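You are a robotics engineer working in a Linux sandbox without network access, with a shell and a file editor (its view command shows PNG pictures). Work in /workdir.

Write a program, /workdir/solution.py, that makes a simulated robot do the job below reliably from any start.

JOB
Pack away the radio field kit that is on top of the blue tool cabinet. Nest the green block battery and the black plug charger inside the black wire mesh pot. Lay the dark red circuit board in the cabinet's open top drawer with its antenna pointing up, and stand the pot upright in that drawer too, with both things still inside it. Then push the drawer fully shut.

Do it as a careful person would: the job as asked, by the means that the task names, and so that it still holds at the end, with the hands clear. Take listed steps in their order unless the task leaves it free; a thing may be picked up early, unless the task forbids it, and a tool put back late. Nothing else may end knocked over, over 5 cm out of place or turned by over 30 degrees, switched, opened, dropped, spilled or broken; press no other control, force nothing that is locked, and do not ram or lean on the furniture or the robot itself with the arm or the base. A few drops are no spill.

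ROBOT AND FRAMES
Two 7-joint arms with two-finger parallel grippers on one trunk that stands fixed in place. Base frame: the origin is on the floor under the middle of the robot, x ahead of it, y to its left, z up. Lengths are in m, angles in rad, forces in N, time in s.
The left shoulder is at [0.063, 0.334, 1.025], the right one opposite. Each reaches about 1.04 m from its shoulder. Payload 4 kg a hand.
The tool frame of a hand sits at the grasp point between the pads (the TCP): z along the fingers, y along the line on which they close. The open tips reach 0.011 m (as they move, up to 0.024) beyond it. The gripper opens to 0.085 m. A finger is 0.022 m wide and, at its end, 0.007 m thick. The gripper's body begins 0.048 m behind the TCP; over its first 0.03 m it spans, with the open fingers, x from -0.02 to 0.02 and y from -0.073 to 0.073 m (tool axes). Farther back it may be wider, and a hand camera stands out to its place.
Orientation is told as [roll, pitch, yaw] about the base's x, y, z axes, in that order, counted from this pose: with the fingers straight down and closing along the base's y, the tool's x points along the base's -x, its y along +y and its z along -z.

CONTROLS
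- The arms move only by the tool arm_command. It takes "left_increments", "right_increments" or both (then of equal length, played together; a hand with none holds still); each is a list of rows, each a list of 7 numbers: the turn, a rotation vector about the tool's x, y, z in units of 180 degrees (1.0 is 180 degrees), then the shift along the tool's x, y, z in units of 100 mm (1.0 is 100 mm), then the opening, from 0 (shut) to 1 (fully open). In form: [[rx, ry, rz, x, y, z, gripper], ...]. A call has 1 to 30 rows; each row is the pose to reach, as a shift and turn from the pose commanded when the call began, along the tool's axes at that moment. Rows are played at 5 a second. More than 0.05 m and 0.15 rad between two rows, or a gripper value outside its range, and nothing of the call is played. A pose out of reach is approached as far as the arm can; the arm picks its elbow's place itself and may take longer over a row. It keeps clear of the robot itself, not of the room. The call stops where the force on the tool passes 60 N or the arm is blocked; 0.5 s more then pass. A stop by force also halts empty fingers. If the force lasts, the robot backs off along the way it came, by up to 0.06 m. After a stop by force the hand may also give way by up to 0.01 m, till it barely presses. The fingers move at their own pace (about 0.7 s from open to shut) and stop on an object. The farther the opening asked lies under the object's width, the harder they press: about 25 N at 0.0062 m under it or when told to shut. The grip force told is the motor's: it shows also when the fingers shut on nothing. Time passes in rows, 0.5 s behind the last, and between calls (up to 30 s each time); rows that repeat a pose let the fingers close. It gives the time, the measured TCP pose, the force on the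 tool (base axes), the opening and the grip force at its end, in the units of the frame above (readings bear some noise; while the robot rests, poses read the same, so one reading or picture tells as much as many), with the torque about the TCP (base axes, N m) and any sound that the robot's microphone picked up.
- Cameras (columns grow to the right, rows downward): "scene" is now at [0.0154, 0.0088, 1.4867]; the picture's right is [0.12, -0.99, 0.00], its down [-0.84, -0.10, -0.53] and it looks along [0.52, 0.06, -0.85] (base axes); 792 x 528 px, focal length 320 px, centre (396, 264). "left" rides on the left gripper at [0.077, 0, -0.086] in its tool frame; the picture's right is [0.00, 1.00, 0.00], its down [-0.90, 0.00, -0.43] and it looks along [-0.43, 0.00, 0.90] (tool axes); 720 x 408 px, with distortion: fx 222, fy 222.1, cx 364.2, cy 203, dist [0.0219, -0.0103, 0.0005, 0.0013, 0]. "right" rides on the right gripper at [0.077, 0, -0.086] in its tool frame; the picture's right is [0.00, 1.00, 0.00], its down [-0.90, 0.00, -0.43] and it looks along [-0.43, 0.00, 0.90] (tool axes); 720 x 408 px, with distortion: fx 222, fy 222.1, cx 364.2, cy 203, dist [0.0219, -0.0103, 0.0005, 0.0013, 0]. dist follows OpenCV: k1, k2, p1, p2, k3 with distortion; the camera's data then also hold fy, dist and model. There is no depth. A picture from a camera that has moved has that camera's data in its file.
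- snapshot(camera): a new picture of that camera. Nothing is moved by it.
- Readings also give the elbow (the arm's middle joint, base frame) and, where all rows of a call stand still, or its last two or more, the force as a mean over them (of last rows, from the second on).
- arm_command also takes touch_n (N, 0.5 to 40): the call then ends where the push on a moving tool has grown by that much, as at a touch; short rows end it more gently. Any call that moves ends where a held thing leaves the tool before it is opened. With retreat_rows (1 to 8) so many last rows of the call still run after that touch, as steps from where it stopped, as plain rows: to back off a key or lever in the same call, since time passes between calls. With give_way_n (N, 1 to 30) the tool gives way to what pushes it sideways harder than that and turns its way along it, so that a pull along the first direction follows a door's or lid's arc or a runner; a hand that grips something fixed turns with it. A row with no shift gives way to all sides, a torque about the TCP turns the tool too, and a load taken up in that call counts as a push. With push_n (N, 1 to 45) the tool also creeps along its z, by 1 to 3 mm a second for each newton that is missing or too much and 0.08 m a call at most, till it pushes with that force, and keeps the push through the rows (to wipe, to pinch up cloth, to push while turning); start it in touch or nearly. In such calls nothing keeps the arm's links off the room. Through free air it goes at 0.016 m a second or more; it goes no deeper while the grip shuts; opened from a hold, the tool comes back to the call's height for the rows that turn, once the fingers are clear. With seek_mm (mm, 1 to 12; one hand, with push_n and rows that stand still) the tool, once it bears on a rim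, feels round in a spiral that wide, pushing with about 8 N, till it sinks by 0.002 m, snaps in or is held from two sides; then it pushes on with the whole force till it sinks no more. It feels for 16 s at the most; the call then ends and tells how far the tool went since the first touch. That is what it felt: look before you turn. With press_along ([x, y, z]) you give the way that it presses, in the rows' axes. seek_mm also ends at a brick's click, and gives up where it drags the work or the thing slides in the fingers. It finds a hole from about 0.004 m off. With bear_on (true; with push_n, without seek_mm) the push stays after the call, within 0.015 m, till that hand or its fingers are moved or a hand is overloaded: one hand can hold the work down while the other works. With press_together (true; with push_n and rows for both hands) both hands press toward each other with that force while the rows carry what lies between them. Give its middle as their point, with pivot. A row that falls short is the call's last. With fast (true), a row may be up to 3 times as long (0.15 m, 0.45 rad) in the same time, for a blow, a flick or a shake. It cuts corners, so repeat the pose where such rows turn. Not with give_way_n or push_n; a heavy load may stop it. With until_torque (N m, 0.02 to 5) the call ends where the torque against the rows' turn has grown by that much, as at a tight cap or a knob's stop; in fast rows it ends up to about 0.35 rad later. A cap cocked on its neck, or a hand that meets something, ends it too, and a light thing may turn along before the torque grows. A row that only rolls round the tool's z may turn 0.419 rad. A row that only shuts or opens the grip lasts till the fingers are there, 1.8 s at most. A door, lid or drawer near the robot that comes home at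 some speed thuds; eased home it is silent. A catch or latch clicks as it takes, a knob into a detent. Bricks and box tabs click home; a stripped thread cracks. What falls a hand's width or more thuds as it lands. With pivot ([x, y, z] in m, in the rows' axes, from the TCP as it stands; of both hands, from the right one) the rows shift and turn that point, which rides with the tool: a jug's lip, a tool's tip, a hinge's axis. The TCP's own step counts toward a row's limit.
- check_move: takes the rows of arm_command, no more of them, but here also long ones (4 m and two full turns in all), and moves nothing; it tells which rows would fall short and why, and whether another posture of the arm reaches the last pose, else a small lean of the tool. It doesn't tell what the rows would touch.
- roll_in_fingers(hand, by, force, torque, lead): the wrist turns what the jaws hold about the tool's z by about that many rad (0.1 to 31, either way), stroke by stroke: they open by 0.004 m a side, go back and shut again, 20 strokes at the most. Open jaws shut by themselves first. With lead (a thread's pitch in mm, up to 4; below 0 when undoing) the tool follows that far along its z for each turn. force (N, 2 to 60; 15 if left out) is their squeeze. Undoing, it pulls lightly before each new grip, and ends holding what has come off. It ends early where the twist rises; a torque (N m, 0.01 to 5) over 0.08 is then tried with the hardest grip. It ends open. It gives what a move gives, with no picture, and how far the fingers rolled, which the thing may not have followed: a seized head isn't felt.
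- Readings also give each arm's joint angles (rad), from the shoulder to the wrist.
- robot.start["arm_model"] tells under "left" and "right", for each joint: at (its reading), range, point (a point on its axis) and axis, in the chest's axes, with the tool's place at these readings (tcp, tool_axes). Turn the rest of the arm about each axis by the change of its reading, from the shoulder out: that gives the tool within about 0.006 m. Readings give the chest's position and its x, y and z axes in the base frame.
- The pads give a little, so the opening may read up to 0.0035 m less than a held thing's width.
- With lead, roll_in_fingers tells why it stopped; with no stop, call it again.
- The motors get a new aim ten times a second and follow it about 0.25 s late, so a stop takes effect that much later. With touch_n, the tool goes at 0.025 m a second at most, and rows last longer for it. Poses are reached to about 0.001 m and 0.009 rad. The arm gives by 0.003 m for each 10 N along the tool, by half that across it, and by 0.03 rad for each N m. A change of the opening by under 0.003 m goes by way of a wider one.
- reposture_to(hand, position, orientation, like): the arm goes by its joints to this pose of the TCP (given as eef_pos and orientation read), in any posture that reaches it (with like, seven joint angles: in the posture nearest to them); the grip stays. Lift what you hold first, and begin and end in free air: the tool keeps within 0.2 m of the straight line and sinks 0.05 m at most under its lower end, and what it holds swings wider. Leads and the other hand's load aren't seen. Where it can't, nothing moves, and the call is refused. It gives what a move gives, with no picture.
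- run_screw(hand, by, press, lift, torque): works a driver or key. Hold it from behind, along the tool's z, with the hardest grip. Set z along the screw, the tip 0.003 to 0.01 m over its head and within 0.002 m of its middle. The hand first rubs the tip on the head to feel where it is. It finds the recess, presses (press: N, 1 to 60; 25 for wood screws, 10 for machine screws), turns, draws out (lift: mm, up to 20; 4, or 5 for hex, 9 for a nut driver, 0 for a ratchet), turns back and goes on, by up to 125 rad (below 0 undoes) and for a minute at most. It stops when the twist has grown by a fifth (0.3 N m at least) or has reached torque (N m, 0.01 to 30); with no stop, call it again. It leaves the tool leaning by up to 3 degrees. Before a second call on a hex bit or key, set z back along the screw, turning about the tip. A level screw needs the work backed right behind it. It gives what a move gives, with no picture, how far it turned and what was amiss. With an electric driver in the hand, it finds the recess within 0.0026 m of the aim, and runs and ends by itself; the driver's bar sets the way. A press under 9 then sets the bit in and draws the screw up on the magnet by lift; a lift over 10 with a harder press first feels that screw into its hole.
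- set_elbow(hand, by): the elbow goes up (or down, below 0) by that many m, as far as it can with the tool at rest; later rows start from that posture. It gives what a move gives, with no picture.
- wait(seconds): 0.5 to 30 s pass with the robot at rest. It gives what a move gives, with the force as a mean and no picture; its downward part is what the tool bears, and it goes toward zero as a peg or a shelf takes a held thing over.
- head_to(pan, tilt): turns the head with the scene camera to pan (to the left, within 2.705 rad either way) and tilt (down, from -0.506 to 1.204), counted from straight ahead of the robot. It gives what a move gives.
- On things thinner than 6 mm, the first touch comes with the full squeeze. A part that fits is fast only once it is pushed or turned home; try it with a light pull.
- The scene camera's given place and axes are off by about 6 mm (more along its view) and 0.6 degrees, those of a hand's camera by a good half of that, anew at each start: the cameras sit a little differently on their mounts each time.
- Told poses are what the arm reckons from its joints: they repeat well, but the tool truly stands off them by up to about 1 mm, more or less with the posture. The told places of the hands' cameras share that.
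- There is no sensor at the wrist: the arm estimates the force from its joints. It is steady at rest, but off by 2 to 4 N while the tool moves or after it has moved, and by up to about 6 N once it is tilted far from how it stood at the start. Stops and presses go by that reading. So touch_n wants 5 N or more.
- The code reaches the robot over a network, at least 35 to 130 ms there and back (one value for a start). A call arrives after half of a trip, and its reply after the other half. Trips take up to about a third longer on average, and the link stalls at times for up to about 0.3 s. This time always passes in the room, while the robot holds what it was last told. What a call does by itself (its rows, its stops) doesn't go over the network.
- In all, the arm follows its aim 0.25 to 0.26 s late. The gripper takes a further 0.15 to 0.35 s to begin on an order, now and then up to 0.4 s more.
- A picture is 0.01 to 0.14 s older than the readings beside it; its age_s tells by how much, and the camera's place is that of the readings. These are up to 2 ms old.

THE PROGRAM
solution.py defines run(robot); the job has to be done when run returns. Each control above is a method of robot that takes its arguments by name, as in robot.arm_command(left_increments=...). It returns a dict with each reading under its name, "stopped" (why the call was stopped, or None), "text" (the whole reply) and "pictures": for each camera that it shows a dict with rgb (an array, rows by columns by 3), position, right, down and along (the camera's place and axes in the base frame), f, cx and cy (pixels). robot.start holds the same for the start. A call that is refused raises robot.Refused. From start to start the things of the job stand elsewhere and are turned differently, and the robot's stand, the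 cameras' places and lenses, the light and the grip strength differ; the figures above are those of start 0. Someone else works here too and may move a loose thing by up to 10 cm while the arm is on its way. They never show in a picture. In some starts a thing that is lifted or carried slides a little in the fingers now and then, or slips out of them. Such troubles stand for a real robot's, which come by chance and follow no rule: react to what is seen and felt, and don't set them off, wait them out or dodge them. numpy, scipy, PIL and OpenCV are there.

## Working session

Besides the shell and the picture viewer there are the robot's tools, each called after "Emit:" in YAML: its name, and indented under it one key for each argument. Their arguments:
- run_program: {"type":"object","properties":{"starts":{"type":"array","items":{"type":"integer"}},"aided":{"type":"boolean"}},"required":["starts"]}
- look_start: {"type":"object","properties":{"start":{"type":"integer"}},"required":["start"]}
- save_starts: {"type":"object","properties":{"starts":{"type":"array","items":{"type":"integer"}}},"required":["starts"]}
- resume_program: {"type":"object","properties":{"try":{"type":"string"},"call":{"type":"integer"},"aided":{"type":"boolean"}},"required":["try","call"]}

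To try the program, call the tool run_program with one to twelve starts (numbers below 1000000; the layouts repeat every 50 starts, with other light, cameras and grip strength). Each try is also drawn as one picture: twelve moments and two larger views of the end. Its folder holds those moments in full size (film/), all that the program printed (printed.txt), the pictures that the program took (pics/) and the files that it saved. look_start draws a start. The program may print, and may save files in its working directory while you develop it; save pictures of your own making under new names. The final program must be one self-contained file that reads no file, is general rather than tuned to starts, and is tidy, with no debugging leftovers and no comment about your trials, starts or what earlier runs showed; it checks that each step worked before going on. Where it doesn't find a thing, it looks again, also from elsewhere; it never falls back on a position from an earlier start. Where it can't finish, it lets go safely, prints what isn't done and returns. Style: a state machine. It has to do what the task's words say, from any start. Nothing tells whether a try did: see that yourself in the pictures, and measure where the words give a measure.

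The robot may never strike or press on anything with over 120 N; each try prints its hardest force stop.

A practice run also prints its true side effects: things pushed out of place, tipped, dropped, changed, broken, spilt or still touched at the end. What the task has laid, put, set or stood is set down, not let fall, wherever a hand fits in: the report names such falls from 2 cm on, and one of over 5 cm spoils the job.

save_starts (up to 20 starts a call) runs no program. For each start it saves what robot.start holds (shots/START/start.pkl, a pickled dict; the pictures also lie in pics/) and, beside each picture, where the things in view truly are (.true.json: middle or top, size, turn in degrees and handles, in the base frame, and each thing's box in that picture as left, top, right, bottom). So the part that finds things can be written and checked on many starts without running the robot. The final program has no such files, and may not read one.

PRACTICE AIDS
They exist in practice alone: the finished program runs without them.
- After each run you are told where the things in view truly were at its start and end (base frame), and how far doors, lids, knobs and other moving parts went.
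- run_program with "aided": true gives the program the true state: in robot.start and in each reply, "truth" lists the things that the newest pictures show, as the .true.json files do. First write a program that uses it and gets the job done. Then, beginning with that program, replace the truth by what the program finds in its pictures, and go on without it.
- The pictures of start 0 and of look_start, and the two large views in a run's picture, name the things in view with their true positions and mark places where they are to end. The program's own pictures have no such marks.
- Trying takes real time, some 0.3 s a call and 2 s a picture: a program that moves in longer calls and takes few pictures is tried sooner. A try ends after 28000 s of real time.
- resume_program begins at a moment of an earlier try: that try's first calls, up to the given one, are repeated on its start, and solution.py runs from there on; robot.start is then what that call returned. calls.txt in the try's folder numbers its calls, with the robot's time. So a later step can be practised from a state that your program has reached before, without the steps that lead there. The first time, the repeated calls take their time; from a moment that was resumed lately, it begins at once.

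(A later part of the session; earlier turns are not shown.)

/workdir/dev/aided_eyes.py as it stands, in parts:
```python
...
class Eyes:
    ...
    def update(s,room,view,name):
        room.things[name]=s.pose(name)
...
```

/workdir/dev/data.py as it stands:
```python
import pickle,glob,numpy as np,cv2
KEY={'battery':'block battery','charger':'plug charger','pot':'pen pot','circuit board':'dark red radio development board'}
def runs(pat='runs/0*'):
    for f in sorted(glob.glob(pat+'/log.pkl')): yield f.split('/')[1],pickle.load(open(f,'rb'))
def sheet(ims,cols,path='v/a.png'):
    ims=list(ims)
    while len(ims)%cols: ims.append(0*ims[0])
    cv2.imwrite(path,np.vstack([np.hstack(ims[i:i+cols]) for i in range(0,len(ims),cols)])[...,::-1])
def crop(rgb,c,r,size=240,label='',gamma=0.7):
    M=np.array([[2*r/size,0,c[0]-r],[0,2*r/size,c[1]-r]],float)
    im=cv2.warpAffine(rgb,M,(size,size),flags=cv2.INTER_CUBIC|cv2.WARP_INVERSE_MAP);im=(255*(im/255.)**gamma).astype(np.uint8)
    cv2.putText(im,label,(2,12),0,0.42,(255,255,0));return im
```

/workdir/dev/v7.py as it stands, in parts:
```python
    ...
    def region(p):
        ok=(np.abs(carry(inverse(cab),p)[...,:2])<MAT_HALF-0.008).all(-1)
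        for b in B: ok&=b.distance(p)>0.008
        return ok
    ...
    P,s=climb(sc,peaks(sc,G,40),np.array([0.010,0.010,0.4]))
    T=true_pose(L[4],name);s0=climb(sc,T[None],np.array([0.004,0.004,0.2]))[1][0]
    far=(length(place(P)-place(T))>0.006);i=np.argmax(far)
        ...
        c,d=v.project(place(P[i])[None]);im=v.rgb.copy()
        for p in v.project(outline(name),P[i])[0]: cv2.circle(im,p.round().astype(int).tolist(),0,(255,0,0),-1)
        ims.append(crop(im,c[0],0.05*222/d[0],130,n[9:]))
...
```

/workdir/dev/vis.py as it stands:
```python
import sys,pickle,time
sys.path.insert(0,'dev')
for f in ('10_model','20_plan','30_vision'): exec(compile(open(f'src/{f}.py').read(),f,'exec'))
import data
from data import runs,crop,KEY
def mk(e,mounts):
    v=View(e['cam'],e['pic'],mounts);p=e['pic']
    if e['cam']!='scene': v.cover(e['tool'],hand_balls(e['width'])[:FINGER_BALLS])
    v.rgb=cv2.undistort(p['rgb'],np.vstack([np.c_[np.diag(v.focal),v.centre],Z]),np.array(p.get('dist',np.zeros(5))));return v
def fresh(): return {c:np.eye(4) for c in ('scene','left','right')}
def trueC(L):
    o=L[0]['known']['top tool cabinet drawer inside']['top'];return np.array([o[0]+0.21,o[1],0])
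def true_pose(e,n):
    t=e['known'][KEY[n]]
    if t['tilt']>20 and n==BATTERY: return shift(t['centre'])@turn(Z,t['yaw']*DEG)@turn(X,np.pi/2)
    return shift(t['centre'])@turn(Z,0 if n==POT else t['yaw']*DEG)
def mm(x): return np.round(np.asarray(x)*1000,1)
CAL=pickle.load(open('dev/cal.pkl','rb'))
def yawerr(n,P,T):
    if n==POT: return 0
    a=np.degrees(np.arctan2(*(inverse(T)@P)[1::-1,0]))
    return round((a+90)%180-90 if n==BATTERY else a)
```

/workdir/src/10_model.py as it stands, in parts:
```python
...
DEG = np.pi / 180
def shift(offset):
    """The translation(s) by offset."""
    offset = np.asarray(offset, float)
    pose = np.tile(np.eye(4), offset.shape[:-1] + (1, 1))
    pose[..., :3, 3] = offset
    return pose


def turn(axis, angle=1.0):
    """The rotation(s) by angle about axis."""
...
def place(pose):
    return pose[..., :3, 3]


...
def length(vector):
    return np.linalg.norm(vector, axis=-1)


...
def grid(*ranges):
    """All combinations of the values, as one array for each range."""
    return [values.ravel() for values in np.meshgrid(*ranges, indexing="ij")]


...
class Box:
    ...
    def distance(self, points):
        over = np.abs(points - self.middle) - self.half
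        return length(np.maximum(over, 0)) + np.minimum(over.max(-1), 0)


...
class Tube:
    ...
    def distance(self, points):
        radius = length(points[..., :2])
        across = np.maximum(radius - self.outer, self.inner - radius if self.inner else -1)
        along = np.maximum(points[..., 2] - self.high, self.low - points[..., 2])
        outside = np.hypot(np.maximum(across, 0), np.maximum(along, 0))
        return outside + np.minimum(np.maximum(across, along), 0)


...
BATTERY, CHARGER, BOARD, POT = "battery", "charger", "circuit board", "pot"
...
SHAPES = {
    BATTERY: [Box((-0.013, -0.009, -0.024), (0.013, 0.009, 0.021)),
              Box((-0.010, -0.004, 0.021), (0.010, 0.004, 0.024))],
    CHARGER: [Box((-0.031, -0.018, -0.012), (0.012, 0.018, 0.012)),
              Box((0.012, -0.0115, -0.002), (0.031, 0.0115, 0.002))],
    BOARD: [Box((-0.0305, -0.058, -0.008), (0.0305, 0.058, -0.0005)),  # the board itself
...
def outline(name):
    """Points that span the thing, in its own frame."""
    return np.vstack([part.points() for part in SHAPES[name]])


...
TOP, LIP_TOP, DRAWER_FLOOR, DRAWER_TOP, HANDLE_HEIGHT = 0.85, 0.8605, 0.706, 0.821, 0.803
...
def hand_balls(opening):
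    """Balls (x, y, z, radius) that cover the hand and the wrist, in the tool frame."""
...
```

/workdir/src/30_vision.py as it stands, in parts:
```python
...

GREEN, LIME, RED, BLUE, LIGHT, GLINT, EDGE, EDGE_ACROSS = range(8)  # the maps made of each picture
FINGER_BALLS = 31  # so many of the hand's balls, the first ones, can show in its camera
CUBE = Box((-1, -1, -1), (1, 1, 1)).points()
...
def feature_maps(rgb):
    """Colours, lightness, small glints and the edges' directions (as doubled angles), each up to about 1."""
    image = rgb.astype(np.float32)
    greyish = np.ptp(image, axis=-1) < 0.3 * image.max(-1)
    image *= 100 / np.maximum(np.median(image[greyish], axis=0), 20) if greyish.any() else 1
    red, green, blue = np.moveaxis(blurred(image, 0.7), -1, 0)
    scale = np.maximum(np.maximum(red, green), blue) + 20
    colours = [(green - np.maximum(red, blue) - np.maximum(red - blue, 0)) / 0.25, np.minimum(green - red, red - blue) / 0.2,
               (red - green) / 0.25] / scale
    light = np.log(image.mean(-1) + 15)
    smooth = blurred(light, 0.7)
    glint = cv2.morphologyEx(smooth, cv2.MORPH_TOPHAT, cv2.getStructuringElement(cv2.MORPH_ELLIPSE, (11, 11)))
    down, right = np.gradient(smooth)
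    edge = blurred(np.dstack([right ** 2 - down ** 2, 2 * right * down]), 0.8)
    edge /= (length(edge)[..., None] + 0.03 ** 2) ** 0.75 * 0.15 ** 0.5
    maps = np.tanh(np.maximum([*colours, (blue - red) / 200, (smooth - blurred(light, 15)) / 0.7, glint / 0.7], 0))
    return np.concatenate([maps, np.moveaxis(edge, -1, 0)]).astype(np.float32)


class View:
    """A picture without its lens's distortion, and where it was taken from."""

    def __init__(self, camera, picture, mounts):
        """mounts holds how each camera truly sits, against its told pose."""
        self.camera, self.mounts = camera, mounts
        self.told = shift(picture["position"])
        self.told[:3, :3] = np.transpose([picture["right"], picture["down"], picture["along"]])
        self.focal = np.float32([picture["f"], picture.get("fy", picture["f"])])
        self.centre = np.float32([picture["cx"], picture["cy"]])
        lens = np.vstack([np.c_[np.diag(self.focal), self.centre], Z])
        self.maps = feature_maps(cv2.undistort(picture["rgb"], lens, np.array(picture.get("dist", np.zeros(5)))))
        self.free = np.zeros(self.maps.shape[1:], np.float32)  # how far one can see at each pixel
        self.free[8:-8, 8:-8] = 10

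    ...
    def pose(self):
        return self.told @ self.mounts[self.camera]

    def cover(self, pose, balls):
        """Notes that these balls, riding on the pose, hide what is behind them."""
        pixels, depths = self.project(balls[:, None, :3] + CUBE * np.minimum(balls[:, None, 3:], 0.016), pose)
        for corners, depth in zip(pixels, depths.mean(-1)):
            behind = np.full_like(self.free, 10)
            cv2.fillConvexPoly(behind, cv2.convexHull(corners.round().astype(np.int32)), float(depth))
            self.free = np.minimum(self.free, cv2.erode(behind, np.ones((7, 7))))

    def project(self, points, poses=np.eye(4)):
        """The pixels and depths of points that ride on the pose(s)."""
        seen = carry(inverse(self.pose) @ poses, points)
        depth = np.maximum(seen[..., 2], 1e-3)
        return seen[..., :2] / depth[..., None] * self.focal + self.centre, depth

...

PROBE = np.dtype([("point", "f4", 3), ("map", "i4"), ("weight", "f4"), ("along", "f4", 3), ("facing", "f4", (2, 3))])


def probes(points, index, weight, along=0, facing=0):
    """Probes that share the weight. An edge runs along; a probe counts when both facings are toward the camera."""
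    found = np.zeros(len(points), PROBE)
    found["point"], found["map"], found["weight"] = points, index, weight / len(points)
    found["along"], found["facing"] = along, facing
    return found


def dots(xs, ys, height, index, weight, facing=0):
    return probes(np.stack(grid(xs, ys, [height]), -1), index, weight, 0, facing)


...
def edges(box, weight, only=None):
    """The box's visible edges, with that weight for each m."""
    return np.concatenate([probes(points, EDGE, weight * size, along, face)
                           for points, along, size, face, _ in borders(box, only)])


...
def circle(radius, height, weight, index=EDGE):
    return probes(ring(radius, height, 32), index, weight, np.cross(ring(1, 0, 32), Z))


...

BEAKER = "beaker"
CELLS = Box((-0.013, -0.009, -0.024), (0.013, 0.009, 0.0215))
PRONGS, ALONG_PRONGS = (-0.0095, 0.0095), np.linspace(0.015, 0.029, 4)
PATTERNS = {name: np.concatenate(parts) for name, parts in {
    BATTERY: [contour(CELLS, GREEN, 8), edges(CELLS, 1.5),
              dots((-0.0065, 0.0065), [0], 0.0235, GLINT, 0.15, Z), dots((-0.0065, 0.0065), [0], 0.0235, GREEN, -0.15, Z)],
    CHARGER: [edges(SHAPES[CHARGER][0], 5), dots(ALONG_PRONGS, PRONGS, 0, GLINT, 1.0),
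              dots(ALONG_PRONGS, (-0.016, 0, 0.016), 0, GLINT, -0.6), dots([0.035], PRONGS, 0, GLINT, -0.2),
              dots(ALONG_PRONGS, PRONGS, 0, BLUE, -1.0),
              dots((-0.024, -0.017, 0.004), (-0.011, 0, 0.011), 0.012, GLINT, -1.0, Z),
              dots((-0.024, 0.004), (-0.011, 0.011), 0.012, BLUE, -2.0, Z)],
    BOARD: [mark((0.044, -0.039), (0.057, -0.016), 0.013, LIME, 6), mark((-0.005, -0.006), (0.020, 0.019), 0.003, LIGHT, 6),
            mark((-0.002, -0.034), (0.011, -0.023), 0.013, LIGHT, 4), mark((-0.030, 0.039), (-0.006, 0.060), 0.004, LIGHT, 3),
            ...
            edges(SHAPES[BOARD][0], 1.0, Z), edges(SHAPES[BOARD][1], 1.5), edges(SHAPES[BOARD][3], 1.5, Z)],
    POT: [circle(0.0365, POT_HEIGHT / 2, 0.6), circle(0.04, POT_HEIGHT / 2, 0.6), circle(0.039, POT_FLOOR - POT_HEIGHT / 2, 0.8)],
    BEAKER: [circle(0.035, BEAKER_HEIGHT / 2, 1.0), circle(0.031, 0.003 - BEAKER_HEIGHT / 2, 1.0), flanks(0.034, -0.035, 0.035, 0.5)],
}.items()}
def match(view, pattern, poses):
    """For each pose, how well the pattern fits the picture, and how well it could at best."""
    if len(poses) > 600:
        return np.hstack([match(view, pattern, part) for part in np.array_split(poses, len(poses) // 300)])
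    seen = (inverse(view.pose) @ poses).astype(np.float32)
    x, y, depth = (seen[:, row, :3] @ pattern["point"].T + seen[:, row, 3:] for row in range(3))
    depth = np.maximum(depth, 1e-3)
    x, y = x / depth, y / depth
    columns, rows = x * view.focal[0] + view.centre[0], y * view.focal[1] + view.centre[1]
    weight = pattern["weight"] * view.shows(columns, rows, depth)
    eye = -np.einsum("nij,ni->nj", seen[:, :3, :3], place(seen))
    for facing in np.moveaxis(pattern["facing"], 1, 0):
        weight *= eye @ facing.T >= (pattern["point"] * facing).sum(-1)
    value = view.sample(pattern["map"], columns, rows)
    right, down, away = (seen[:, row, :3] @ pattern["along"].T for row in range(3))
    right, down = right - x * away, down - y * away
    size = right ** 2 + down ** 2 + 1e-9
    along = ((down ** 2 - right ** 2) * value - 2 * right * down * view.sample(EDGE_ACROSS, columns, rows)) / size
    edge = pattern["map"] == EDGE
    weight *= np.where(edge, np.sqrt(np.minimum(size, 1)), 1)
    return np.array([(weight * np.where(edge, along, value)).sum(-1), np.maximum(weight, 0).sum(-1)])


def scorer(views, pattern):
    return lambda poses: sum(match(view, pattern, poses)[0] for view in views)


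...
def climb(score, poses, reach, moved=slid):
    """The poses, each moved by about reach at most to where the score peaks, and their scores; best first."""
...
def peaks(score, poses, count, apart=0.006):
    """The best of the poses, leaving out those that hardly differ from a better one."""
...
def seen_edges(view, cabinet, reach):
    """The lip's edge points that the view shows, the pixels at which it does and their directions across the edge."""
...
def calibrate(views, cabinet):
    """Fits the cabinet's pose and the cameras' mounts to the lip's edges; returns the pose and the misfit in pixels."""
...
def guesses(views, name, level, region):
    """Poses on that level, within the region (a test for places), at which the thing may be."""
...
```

View /workdir/v/a.png

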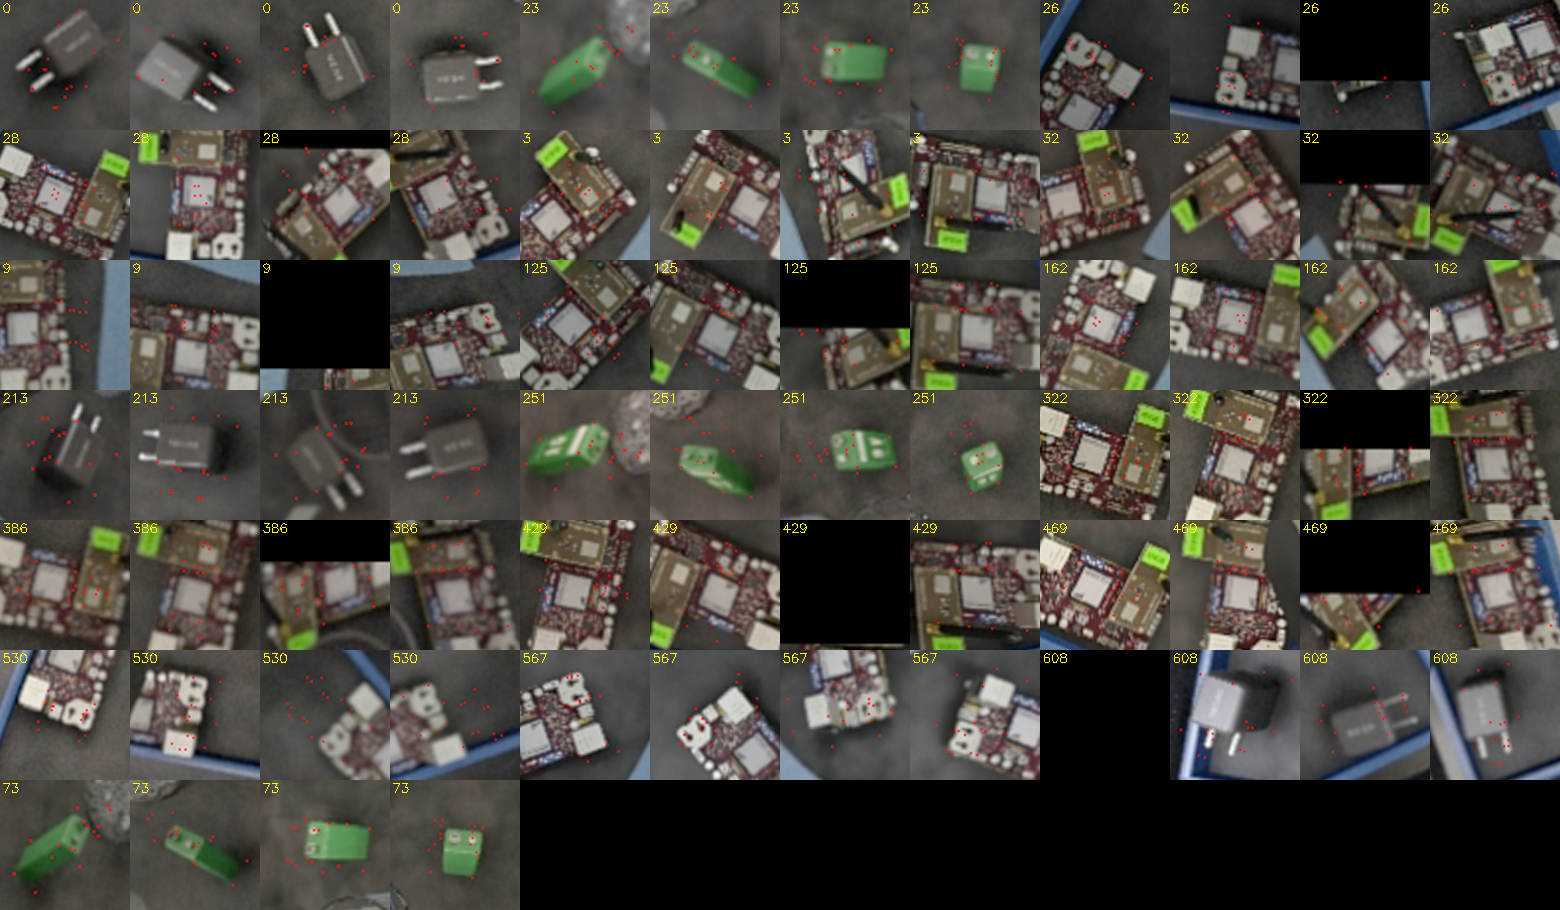

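```bash
cd /workdir && python3 - <<'E'
s=open('src/30_vision.py').read()
s=s.replace("GREEN, LIME, RED, BLUE, LIGHT, GLINT, EDGE, EDGE_ACROSS = range(8)","GREEN, LIME, RED, TINT, BLUE, LIGHT, GLINT, EDGE, EDGE_ACROSS = range(9)")
s=s.replace("(red - green) / 0.25] / scale","(red - green) / 0.25, (np.ptp([red, green, blue], axis=0) - 0.12 * scale) / 0.2] / scale")
s=s.replace("dots(ALONG_PRONGS, PRONGS, 0, BLUE, -1.0),","dots(ALONG_PRONGS, PRONGS, 0, TINT, -0.5),")
s=s.replace("dots((-0.024, 0.004), (-0.011, 0.011), 0.012, BLUE, -2.0, Z)]","dots((-0.024, -0.01, 0.004), (-0.011, 0, 0.011), 0, TINT, -1.5)]")
open('src/30_vision.py','w').write(s)
s=open('dev/v7.py').read()
s=s.replace("b.distance(p)>0.008","b.distance(p*(1,1,0)+(TOP+0.008)*Z)>0.008").replace("    T=true_pose(L[4],name);s0","    k=region(place(P));P,s=P[k],s[k]\n    T=true_pose(L[4],name);s0")
open('dev/v7.py','w').write(s)
E
python3 dev/v7.py b | cut -c1-70; python3 dev/v7.py c | cut -c1-70
cat > dev/v8.py <<'E'
exec(open('dev/vis.py').read())
name={'b':BATTERY,'c':CHARGER,'p':POT,'d':BOARD}[sys.argv[1]];kind=sys.argv[2];ims=[];R=[]
for n,L in runs():
    cab,M=CAL[n]
    for i,e in enumerate(L):
        if not((e['stack'][0]==kind and (e.get('name')==name or kind=='carry')) or (e['stack'][1]==kind=='nest')): continue
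        v=mk(e,M);T=true_pose(e,name);level=TOP if place(T)[2]>0.84 else DRAWER_FLOOR
        if kind=='carry': v.cover(e['tool']@e['hold'],np.array([[*b.middle+d*b.half*0.5,0.009] for b in SHAPES[e['name']][:1] for d in CUBE]))
        region=lambda p:length((p-place(T))[...,:2])<0.12
        sc=scorer([v],PATTERNS[name]);G=np.concatenate([guesses([v],name,level,region),T[None]])
        P,s=climb(sc,peaks(sc,G,30),np.array([0.010,0.010,0.4*(name!=POT)]))
        P0,s0=climb(sc,T[None],np.array([0.006,0.006,0.2*(name!=POT)]));b=match(v,PATTERNS[name],P0)[1][0]+1e-9
        far=(length(place(P)-place(P0[0]))>0.008);err=mm(place(P0[0])-place(T))[:2]
        R.append((s0[0]/b,s[far][:1].sum()/b,length(err),abs(yawerr(name,P0[0],T))))
        c,d=v.project(place(T)[None]);im=v.rgb.copy();im[v.free<1]//=2
        for p in v.project(outline(name),P0[0])[0]: cv2.circle(im,p.round().astype(int).tolist(),1,(255,0,0),-1)
        ims.append(crop(im,c[0],{POT:0.085,BOARD:0.09}.get(name,0.05)*222/d[0],190,'%s %.2f/%.2f e%.0f y%d'%(n[9:],*R[-1])))
R=np.array(R);print(len(R));print(np.round(np.percentile(np.c_[R,R[:,0]-R[:,1]],[0,10,50,90,100],axis=0),2))
o=np.argsort(R[:,0]-R[:,1]-0.03*R[:,2]);data.sheet([ims[i] for i in o[:24]],8)
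E
python3 dev/v8.py c reach
```

```text
0 2590 true 3.90 found 3.89 false 2.31 [  8.   7. -11.] [-1.  0.  0.] 
23 1792 true 3.25 found 3.25 false 1.98 [  2.   8. -11.] [-1.  0.  0.]
26 1338 true 3.05 found 3.05 false 1.67 [  1.  -7. -11.] [-1.  0.  0.]
28 1332 true 3.41 found 3.41 false 1.93 [  4.   8. -11.] [-1.  0.  0.]
3 1664 true 3.42 found 3.42 false 1.86 [  3. -14. -15.] [0. 1. 0.] 0.1
32 2304 true 3.09 found 3.08 false 1.73 [ 11.   2. -11.] [-1.  0.  0.]
9 1652 true 3.46 found 3.46 false 2.04 [-5.  4.  0.] [0. 0. 1.] 0.1 0.
125 1340 true 2.83 found 2.82 false 1.84 [-6.  1.  0.] [0. 0. 1.] 0.2 
162 1342 true 3.54 found 3.54 false 1.89 [ -1.  11. -11.] [-1.  0.  0.
213 1374 true 3.51 found 3.51 false 2.01 [ -4. -11. -15.] [0. 1. 0.] 0
251 1620 true 3.95 found 3.95 false 1.91 [ 14.  -2. -15.] [0. 1. 0.] 0
322 1692 true 4.23 found 4.22 false 1.90 [ 10.   1. -11.] [-1.  0.  0.
386 1656 true 3.35 found 3.35 false 2.00 [  7.  -6. -11.] [-1.  0.  0.
429 2600 true 3.28 found 3.28 false 1.81 [ -3.  15. -15.] [0. 1. 0.] 0
469 1692 true 3.60 found 3.59 false 1.92 [  0.  10. -11.] [-1.  0.  0.
530 2136 true 3.48 found 3.48 false 1.82 [ 13.  -2. -15.] [0. 1. 0.] 0
567 2022 true 3.12 found 3.12 false 1.87 [ -4.  10. -11.] [-1.  0.  0.
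608 1980 true 3.81 found 3.81 false 2.02 [  7.   5. -11.] [-1.  0.  0.
73 1758 true 3.76 found 3.80 false 2.26 [  3.   9. -11.] [-1.  0.  0.]
0 29401 true 7.19 found 7.19 false 3.45 [10. -0.  0.] [0. 0. 1.] 0.2 0
23 28584 true 3.63 found 3.63 false 2.12 [-7. -2.  6.] [0. 1. 0.] 0.2 
26 29632 true 4.71 found 4.71 false 2.61 [ 3. -6.  0.] [0. 0. 1.] 0.3 
28 28982 true 4.03 found 4.03 false 3.37 [-140. -494.    0.] [0. 0. 1.
3 29149 true 4.57 found 4.57 false 2.70 [  89. -460.    0.] [0. 0. 1.]
32 29764 true 5.61 found 5.62 false 3.33 [-12. -17.   0.] [0. 0. 1.] 0
9 29394 true 5.93 found 5.93 false 2.39 [ -0. -17.   0.] [0. 0. 1.] 0.
125 29555 true 5.52 found 5.52 false 3.12 [-2. -7.  0.] [0. 0. 1.] 0.3
162 28740 true 3.47 found 3.48 false 2.50 [-219. -455.    0.] [0. 0. 1
213 28610 true 5.15 found 5.16 false 3.12 [ -4. -12.   0.] [0. 0. 1.] 
251 29095 true 4.80 found 4.80 false 2.79 [-10. -16.   0.] [0. 0. 1.] 
322 28180 true 4.37 found 4.36 false 2.79 [ -86. -472.    0.] [0. 0. 1
386 28589 true 3.31 found 3.31 false 2.36 [-192. -510.    0.] [0. 0. 1
429 29004 true 5.83 found 5.83 false 2.88 [-11.   8.   0.] [0. 0. 1.] 
469 29439 true 5.23 found 5.23 false 2.61 [ 5. -0.  6.] [0. 1. 0.] 0.4
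530 30267 true 5.00 found 5.00 false 2.40 [10.  2.  0.] [0. 0. 1.] 0.3
567 29011 true 5.62 found 5.62 false 3.12 [8. 0. 0.] [0. 0. 1.] 0.3 1.
608 28905 true 5.09 found 5.09 false 2.56 [ 1. -9.  6.] [0. 1. 0.] 0.3
73 29156 true 4.08 found 4.08 false 2.42 [ -34. -378.    0.] [0. 0. 1.
28
[[ 0.11  0.38  0.86  0.   -0.56]
 [ 0.32  0.39  1.17  0.   -0.31]
 [ 0.6   0.49  2.32  2.    0.11]
 [ 0.8   0.65  5.01  6.    0.31]
 [ 0.84  0.87  6.22 11.    0.45]]
```

View /workdir/v/a.png

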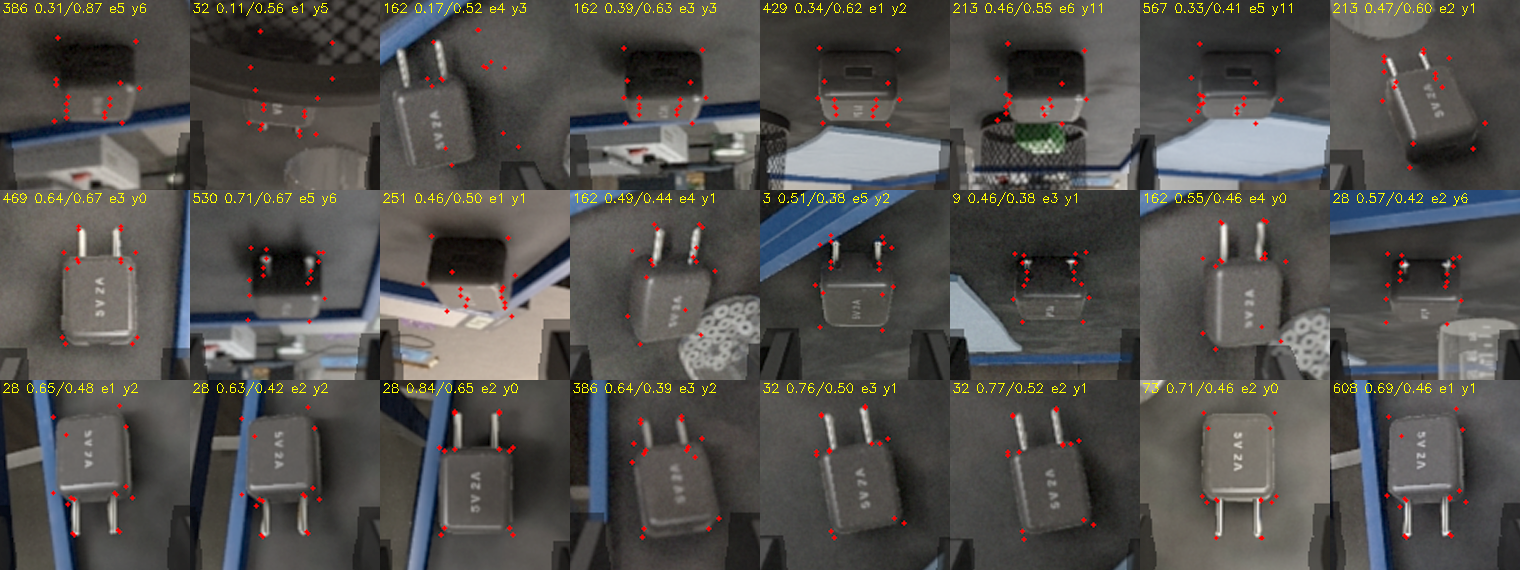

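```bash
cd /workdir && python3 - <<'E'
s=open('src/30_vision.py').read()
s=s.replace('("facing", "f4", (2, 3))])','("facing", "f4", (2, 3)),\n                  ("slack", "f4")])')
s=s.replace('''def probes(points, index, weight, along=0, facing=0):
    """Probes that share the weight. An edge runs along; a probe counts when both facings are toward the camera."""''','''def probes(points, index, weight, along=0, facing=0, slack=0):
    """Probes that share the weight; along is the direction of an edge.

    A probe counts where both its facings point to the camera's side, or away by a cosine of slack at most.
    """''')
s=s.replace('found["along"], found["facing"] = along, facing','found["along"], found["facing"], found["slack"] = along, facing, slack')
s=s.replace('weight *= eye @ facing.T >= (pattern["point"] * facing).sum(-1)','weight *= eye @ facing.T + length(eye)[:, None] * pattern["slack"] >= (pattern["point"] * facing).sum(-1)')
a=s.index('    CHARGER: [edges');b=s.index('    BOARD: [mark')
s=s[:a]+'''    CHARGER: [edges(CASING, 5), prongs(PRONGS, GLINT, 1.0), prongs(PRONGS, EDGE, 0.3), prongs(PRONGS, TINT, -0.5),
              prongs((-0.016, 0, 0.016), GLINT, -0.6), dots([0.036], PRONGS, 0, GLINT, -0.2, Z),
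              dots((-0.024, -0.017, 0.004), (-0.011, 0.011), 0.012, GLINT, -1.0, Z),
              dots((-0.024, -0.01, 0.004), (-0.011, 0, 0.011), 0, TINT, -1.5)],
'''+s[b:]
s=s.replace('''BEAKER = "beaker"
''','''def prongs(across, index, weight):
    """Lines beside or on the charger's prongs, which its casing hides from behind."""
    out, y = grid(np.linspace(0.003, 0.017, 4), across)
    return probes(np.c_[0.012 + out, y, 0 * y], index, weight, X, X, out / np.hypot(out, 0.014))


BEAKER = "beaker"
CASING = Box((-0.0303, -0.0173, -0.0113), (0.0113, 0.0173, 0.0113))  # within its rounded edges
''').replace("PRONGS, ALONG_PRONGS = (-0.0095, 0.0095), np.linspace(0.015, 0.029, 4)","PRONGS = (-0.0095, 0.0095)")
s=s.replace('''    def __init__(self, camera, picture, mounts):
        """mounts holds how each camera truly sits, against its told pose."""''','''    def __init__(self, camera, picture, mounts, zoom=1.0):
        """mounts holds how each camera truly sits, against its told pose; a zoom below 1 suits near things."""''')
a=s.index('        self.focal = ');b=s.index('        self.free = np.zeros')
s=s[:a]+'''        focal, centre = np.float32([picture["f"], picture.get("fy", picture["f"])]), np.float32([picture["cx"], picture["cy"]])
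        lens = np.vstack([np.c_[np.diag(focal), centre], Z])
        rgb = cv2.undistort(picture["rgb"], lens, np.array(picture.get("dist", np.zeros(5))))
        self.focal, self.centre = focal * zoom, (centre + 0.5) * zoom - 0.5
        self.maps = feature_maps(cv2.resize(rgb, None, fx=zoom, fy=zoom, interpolation=cv2.INTER_AREA))
'''+s[b:]
open('src/30_vision.py','w').write(s)
s=open('dev/vis.py').read()
a=s.index('def mk');b=s.index('def fresh')
s=s[:a]+'''def mk(e,mounts,zoom=1.0):
    v=View(e['cam'],e['pic'],mounts,zoom);p=e['pic']
    if e['cam']!='scene': v.cover(e['tool'],hand_balls(e['width'])[:FINGER_BALLS])
    v.rgb=cv2.resize(cv2.undistort(p['rgb'],np.array([[p['f'],0,p['cx']],[0,p.get('fy',p['f']),p['cy']],[0,0,1]]),np.array(p.get('dist',np.zeros(5)))),None,fx=zoom,fy=zoom,interpolation=cv2.INTER_AREA);return v
'''+s[b:]
open('dev/vis.py','w').write(s)
s=open('dev/v8.py').read()
s=s.replace("v=mk(e,M)","v=mk(e,M,float(sys.argv[3]))").replace("*222/d[0]","*v.focal[0]/d[0]").replace(",1,(255,0,0)",",0,(255,0,0)")
open('dev/v8.py','w').write(s)
E
for z in 1 0.75 0.5; do python3 dev/v8.py c reach $z; done; for k in b d p; do echo $k; python3 dev/v8.py $k reach 0.75; done
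```

```text
28
[[ 0.12  0.33  0.1   0.   -1.27]
 [ 0.53  0.4   0.42  0.   -0.53]
 [ 0.79  0.56  1.98  1.    0.19]
 [ 0.94  1.39  3.89  2.3   0.35]
 [ 1.03  1.67  4.71  6.    0.44]]
28
[[ 0.13  0.32  0.1   0.   -1.28]
 [ 0.45  0.4   0.61  0.   -0.78]
 [ 0.76  0.55  1.91  1.    0.19]
 [ 0.92  1.35  4.3   2.3   0.38]
 [ 0.94  1.77  4.68  5.    0.39]]
28
[[ 0.02  0.34  0.28  0.   -2.2 ]
 [ 0.2   0.41  1.07  0.   -1.21]
 [ 0.69  0.56  2.32  1.    0.14]
 [ 0.88  1.35  4.61  2.3   0.35]
 [ 0.93  2.39  5.87  6.    0.39]]
b
25
[[0.57 0.32 0.3  0.   0.13]
 [0.63 0.34 0.91 0.   0.24]
 [0.69 0.38 1.97 1.   0.29]
 [0.73 0.42 3.66 5.2  0.36]
 [0.76 0.52 5.47 8.   0.42]]
d
17
[[0.49 0.16 0.61 0.   0.3 ]
 [0.54 0.16 0.74 0.   0.35]
 [0.61 0.19 1.22 0.   0.42]
 [0.68 0.26 1.86 1.   0.44]
 [0.69 0.29 2.18 1.   0.45]]
p
19
[[0.6  0.24 0.9  0.   0.2 ]
 [0.63 0.28 1.01 0.   0.24]
 [0.77 0.38 2.15 0.   0.38]
 [0.9  0.52 3.79 0.   0.53]
 [0.97 0.57 4.77 0.   0.68]]
```

```bash
cd /workdir && cp v/a.png v/b.png; for k in "nest 1" "set_down 0.75" "carry 0.75"; do echo $k; python3 dev/v8.py p $k; done; python3 -c "
import cv2,numpy as np
cv2.imwrite('v/a.png',np.vstack([cv2.imread('v/b.png')[:380],cv2.imread('v/a.png')]))"
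```

```text
nest 1
34
[[0.53 0.26 0.78 0.   0.25]
 [0.67 0.3  1.03 0.   0.31]
 [0.77 0.37 1.64 0.   0.38]
 [0.86 0.44 4.5  0.   0.48]
 [0.91 0.5  5.41 0.   0.61]]
set_down 0.75
17
[[0.57 0.29 0.61 0.   0.27]
 [0.69 0.3  0.63 0.   0.3 ]
 [0.84 0.4  1.81 0.   0.44]
 [1.03 0.58 4.38 0.   0.56]
 [1.12 0.7  4.72 0.   0.67]]
carry 0.75
36
[[ 0.62  0.29  0.76  0.   -2.07]
 [ 0.67  0.3   1.55  0.   -0.49]
 [ 0.75  0.39  3.17  0.    0.35]
 [ 0.9   1.36  4.56  0.    0.47]
 [ 0.96  2.9   5.32  0.    0.63]]
```

View /workdir/v/a.png

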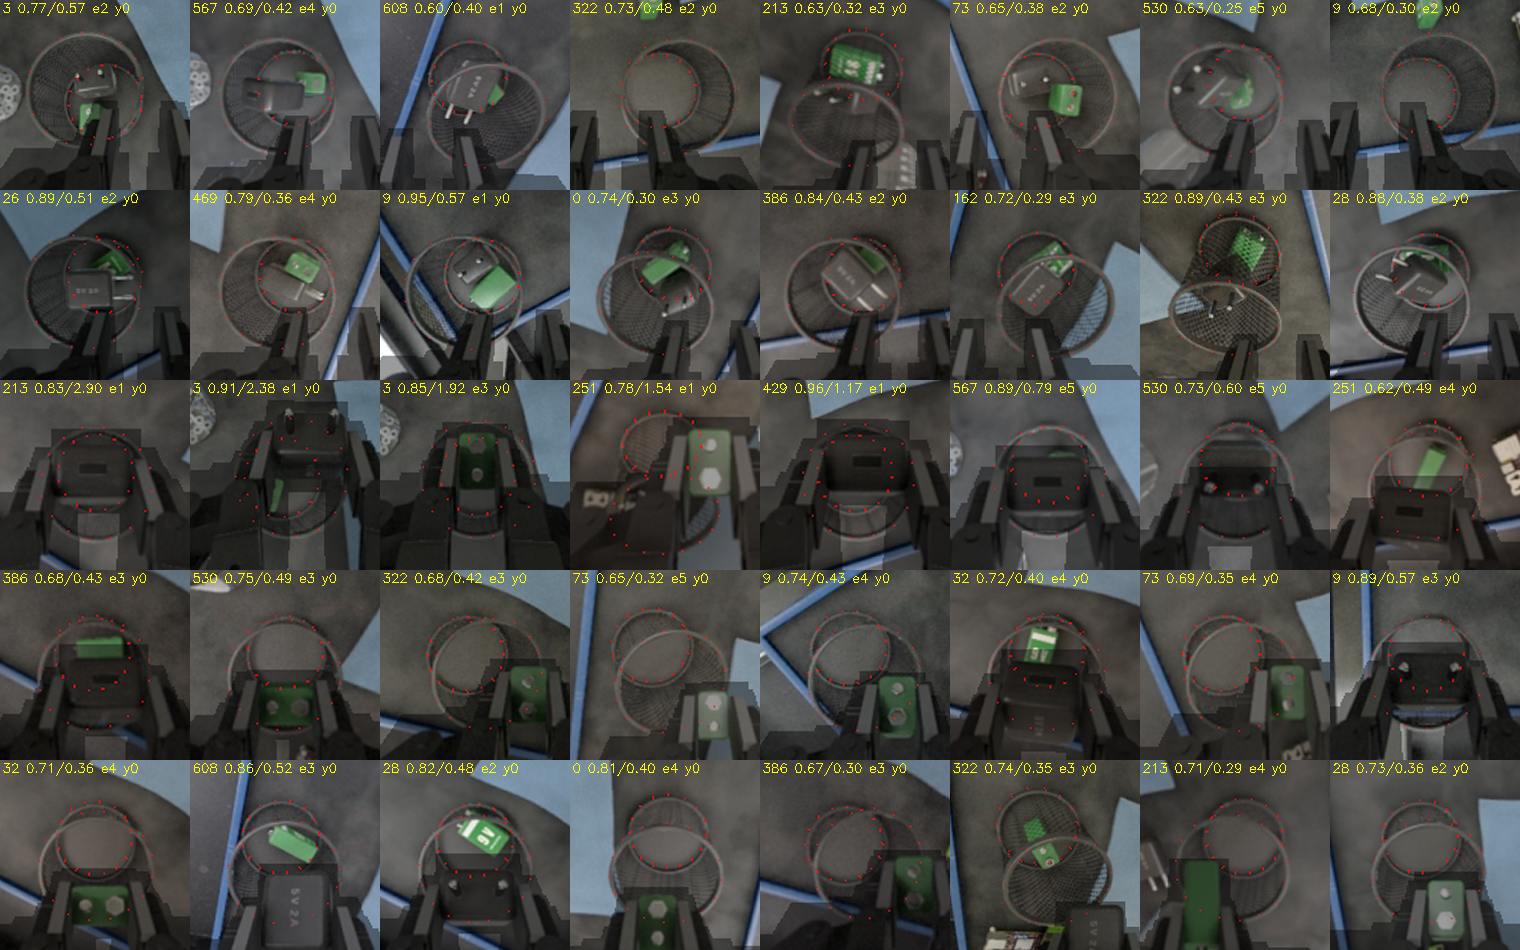

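```bash
cd /workdir && cat > dev/v9.py <<'E'
exec(open('dev/vis.py').read())
rs=np.arange(0.030,0.0451,0.001);zs=[0.050,0.048,0.046,0.044,-0.039,-0.042,-0.045,-0.048];A=np.zeros((2,len(zs),len(rs)));G=A.copy()
for n,L in runs():
    cab,M=CAL[n]
    for e in L:
        if e['stack'][1] in('nest','survey') or (e['stack'][0] in('reach','set_down') and e['name']==POT):
            v=mk(e,M);T=true_pose(e,POT)
            for i,z in enumerate(zs):
                for j,r in enumerate(rs):
                    A[:,i,j]+=match(v,circle(r,z,1),T[None])[:,0];G[:,i,j]+=match(v,circle(r,z,1,GLINT),T[None])[:,0]
print('r   ',np.round(rs*1000).astype(int))
for B in (A,G):
  for i,z in enumerate(zs): print('%4d'%(z*1000),np.round(100*B[0,i]/B[1,i]).astype(int))
E
python3 dev/v9.py
```

```text
r    [30 31 32 33 34 35 36 37 38 39 40 41 42 43 44 45]
  50 [11 16 22 31 42 57 72 86 95 95 89 78 65 50 36 25]
  48 [ 6 10 16 25 38 53 69 84 96 99 96 86 72 57 41 28]
  46 [ 4  6 12 21 33 48 65 80 92 98 97 89 77 62 46 33]
  44 [ 4  6 10 18 29 43 59 73 85 92 93 87 78 65 50 38]
 -39 [14 17 20 24 29 34 40 46 53 57 59 58 54 48 39 31]
 -42 [13 16 19 24 29 35 41 48 54 58 59 59 56 51 43 35]
 -45 [12 16 20 24 30 35 42 48 54 57 58 58 55 51 46 39]
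 -48 [14 17 21 26 31 36 41 47 51 54 56 56 54 50 46 40]
  50 [14 14 13 13 13 14 16 20 25 29 29 25 18 13 10  9]
  48 [14 14 14 14 14 14 16 19 23 26 28 25 20 15 12 10]
  46 [14 14 15 15 16 16 16 17 20 22 24 24 21 18 14 12]
  44 [14 15 16 16 17 17 17 17 17 19 20 21 20 19 17 14]
 -39 [14 13 13 12 12 11 11 13 16 20 23 22 18 14 10  9]
 -42 [14 13 13 12 12 12 12 13 14 17 20 21 18 15 12 11]
 -45 [14 13 13 13 13 13 13 14 14 15 17 18 17 15 13 12]
 -48 [14 14 14 13 13 14 14 14 14 15 15 16 16 15 13 12]
```

```bash
cd /workdir && python3 - <<'E'
s=open('src/30_vision.py').read()
a=s.index('    POT: [circle');b=s.index('    BEAKER: [circle')
s=s[:a]+'''    POT: [circle(0.039, 0.0475, 1.2), circle(0.0395, -0.042, 0.8), circle(0.0395, 0.049, 1.0, GLINT),
          circle(0.035, 0.049, -0.5, GLINT), circle(0.044, 0.049, -0.5, GLINT)],
'''+s[b:]
open('src/30_vision.py','w').write(s)
s=open('dev/v8.py').read()
s=s.replace("        c,d=v.project(place(T)","        if len(sys.argv)>4: print(n[9:],e['cam'][0],np.round(mm((place(P0[0])-place(T))@v.pose[:3,:3])[:2]),end='; ')\n        c,d=v.project(place(T)")
open('dev/v8.py','w').write(s)
E
for k in "nest 1 v" "reach 0.75" "carry 0.75"; do echo $k; python3 dev/v8.py p $k; done
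```

```text
nest 1 v
0 r [ 1. -0.]; 0 r [-1.  0.]; 26 r [0. 1.]; 26 r [ 0. -0.]; 28 r [-0.  0.]; 28 r [-1.  0.]; 3 l [1. 1.]; 3 l [1. 1.]; 32 r [-0.  0.]; 32 r [-1.  0.]; 9 l [ 1. -2.]; 9 l [ 1. -1.]; 162 r [-1.  1.]; 162 r [-1.  1.]; 213 l [ 3. -2.]; 213 r [-1.  2.]; 251 r [-2.  0.]; 251 r [-0.  0.]; 322 l [ 3. -2.]; 322 l [ 2. -2.]; 386 l [ 3. -0.]; 386 r [-2. -0.]; 429 r [-2.  1.]; 429 l [1. 1.]; 469 l [2. 0.]; 469 l [ 3. -0.]; 530 r [-0.  1.]; 530 l [ 2. -3.]; 567 l [ 3. -0.]; 567 l [ 3. -2.]; 608 r [-2. -0.]; 608 r [-2.  1.]; 73 r [-2. -0.]; 73 l [2. 1.]; 34
[[0.53 0.2  0.1  0.   0.31]
 [0.61 0.22 0.47 0.   0.34]
 [0.7  0.26 1.8  0.   0.43]
 [0.8  0.31 3.25 0.   0.53]
 [0.85 0.39 4.22 0.   0.56]]
reach 0.75
19
[[0.52 0.17 0.1  0.   0.24]
 [0.58 0.22 0.49 0.   0.29]
 [0.7  0.3  2.18 0.   0.41]
 [0.84 0.41 3.12 0.   0.51]
 [0.89 0.43 3.71 0.   0.55]]
carry 0.75
36
[[ 0.51  0.22  0.45  0.   -2.  ]
 [ 0.59  0.28  0.65  0.   -0.12]
 [ 0.66  0.36  2.2   0.    0.31]
 [ 0.77  0.88  3.47  0.    0.39]
 [ 0.88  2.76  4.37  0.    0.47]]
```

```bash
cd /workdir && cat > dev/v10.py <<'E'
exec(open('dev/vis.py').read())
D=[]
for n,L in runs():
    cab,M=CAL[n];M=dict(M);V=[mk(e,M) for e in L if e['cam']!='scene' and e['stack'][1] in('survey','nest')]
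    S=[seen_edges(v,cab,3) for v in V]
    for v in V: v.maps=v.rgb=v.free=None
    D.append((n,trueC(L),cab,M,V,S))
from scipy.sparse import lil_matrix
def adj(P,g):
    P=P.astype(float).copy();a=np.abs(P)
    ix=np.isclose(a[:,0],0.222,atol=1e-4);iy=np.isclose(a[:,1],0.322,atol=1e-4);ox=np.isclose(a[:,0],0.23,atol=1e-4);oy=np.isclose(a[:,1],0.33,atol=1e-4);top=P[:,2]>0.855
    P[:,0]+=np.sign(P[:,0])*(ix*g[0]+ox*g[2]);P[:,1]+=np.sign(P[:,1])*(iy*g[1]+oy*g[3]);P[:,2]+=top*g[4];return P
def res(x,free):
    g=x[:8]*0.001;out=[]
    for k,(n,C,cab,M,V,S) in enumerate(D):
        y=x[8+15*k:23+15*k]
        for j,c in enumerate(('left','right')): M[c]=shift(y[3+6*j:6+6*j]*0.003)@turn(y[6+6*j:9+6*j]*0.35*DEG)
        P=shift(C+(g[5],g[6],0)+y[:3]*(0.001,0.001,0))@turn(Z,y[2]*0.1*DEG)
        out+=[((v.project(adj(p,g),P)[0]-px)*ac).sum(-1)-x[7] for v,(p,px,ac) in zip(V,S)]+[0.7*y[3:],y[:3]*free]
    return np.concatenate(out)
ns=[sum(len(s[0]) for s in d[5])+15 for d in D];J=lil_matrix((sum(ns),8+15*len(D)));J[:,:8]=1;o=0
for k,m in enumerate(ns): J[o:o+m,8+15*k:23+15*k]=1;o+=m
for free in (0.1,30):
    r=least_squares(res,np.zeros(8+15*len(D)),args=[free],jac_sparsity=J,loss='soft_l1',f_scale=0.5,max_nfev=25,x_scale='jac')
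    y=r.x[8:].reshape(-1,15);print(np.round(r.x[:8],2),np.median(abs(r.fun)));print(np.round(y.mean(0),2));print(np.round(y.std(0),2))
E
python3 dev/v10.py
```

```text
[ 1.25  0.98 -1.46 -2.09  1.09 -0.82 -0.01  0.68] 0.44361023067504235
[-0.87  0.33 -0.77  0.79 -0.15 -0.37 -0.33 -0.42 -0.06 -0.11 -0.1  -0.82
 -0.14  0.35  0.13]
[0.81 0.91 2.11 0.73 0.64 1.35 0.47 0.71 0.99 0.84 0.76 0.84 0.49 0.53
 0.88]
[ 1.3   1.02 -1.45 -2.06  1.05 -1.89  0.47  0.7 ] 0.45748118583130504
[ 0.23 -0.09 -0.18  0.78 -0.11 -0.36 -0.32 -0.41 -0.19 -0.08 -0.06 -0.83
 -0.08  0.34  0.02]
[0.56 0.56 0.85 0.75 0.7  1.35 0.49 0.72 0.78 0.83 0.74 0.83 0.51 0.54
 0.78]
```

```bash
cd /workdir && cat > dev/v11.py <<'E'
exec(open('dev/vis.py').read())
E={};RES=[]
for n,L in runs():
    cab,M0=CAL[n];M=dict(M0);ee=[e for e in L if e['cam']!='scene' and e['stack'][1] in('survey','nest')];V=[mk(e,M) for e in ee];sv=mk(L[0],M)
    def test(tag):
        for e,v in zip(ee,V):
            if e['stack'][1]=='nest':
                T=true_pose(e,POT);P=climb(scorer([v],PATTERNS[POT]),T[None],np.array([.008,.008,0]))[0][0]
                E.setdefault((tag,e['cam']),[]).append(mm((place(P)-place(T))@v.pose[:3,:3])[:2])
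    test('cal')
    M.update(fresh());test('none')
    calibrate(V[:4],cab);test('noscene')
    c2,_=calibrate(V,cab);test('all')
    for k,(e,v) in enumerate(zip(ee,V)):
        p,px,ac=seen_edges(v,c2,3);r=((v.project(p,c2)[0]-px)*ac).sum(-1)
        RES+=[(e['cam']=='left',k,*a,*b,c,*q) for a,b,c,q in zip(px,ac,r,p)]
for k in sorted(E): print(k,np.mean(E[k],0).round(1),np.std(E[k],0).round(1))
R=np.array(RES);np.save('dev/res.npy',R)
for k in range(4):
    o=[]
    for nm,ax,val in (('F',7,-.222),('Fo',7,-.23),('B',7,.222),('Bo',7,.23),('R',8,-.322),('Ro',8,-.33),('L',8,.322),('Lo',8,.33)):
        m=(R[:,1]==k)&np.isclose(R[:,ax],val,atol=1e-4);o.append('%s %d %.2f'%(nm,m.sum()/19,np.median(R[m,6]) if m.any() else 0))
    print(k,' | '.join(o))
E
python3 dev/v11.py
```

```text
('all', 'left') [ 1.  -0.8] [1.1 1.2]
('all', 'right') [-0.4 -0. ] [0.7 0.7]
('cal', 'left') [ 2.2 -0.7] [0.8 1.3]
('cal', 'right') [-0.8  0.3] [0.9 0.6]
('none', 'left') [ 0.9 -0.7] [3.1 2.4]
('none', 'right') [-0.   0.4] [2.6 1.8]
('noscene', 'left') [ 2.1 -0.7] [0.8 1.3]
('noscene', 'right') [-0.8  0.4] [0.9 0.5]
0 F 46 0.20 | Fo 9 0.20 | B 45 0.60 | Bo 44 0.20 | R 28 0.60 | Ro 28 0.40 | L 11 0.20 | Lo 12 -0.20
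1 F 39 -1.60 | Fo 36 -0.40 | B 53 0.20 | Bo 48 0.80 | R 27 0.60 | Ro 27 0.20 | L 34 0.40 | Lo 37 0.00
2 F 47 0.20 | Fo 2 0.20 | B 45 0.60 | Bo 44 0.40 | R 18 0.00 | Ro 16 0.20 | L 26 -0.80 | Lo 26 -0.40
3 F 42 -1.20 | Fo 40 -0.60 | B 45 0.20 | Bo 44 0.80 | R 36 0.20 | Ro 36 0.00 | L 28 -1.20 | Lo 28 -0.20
```

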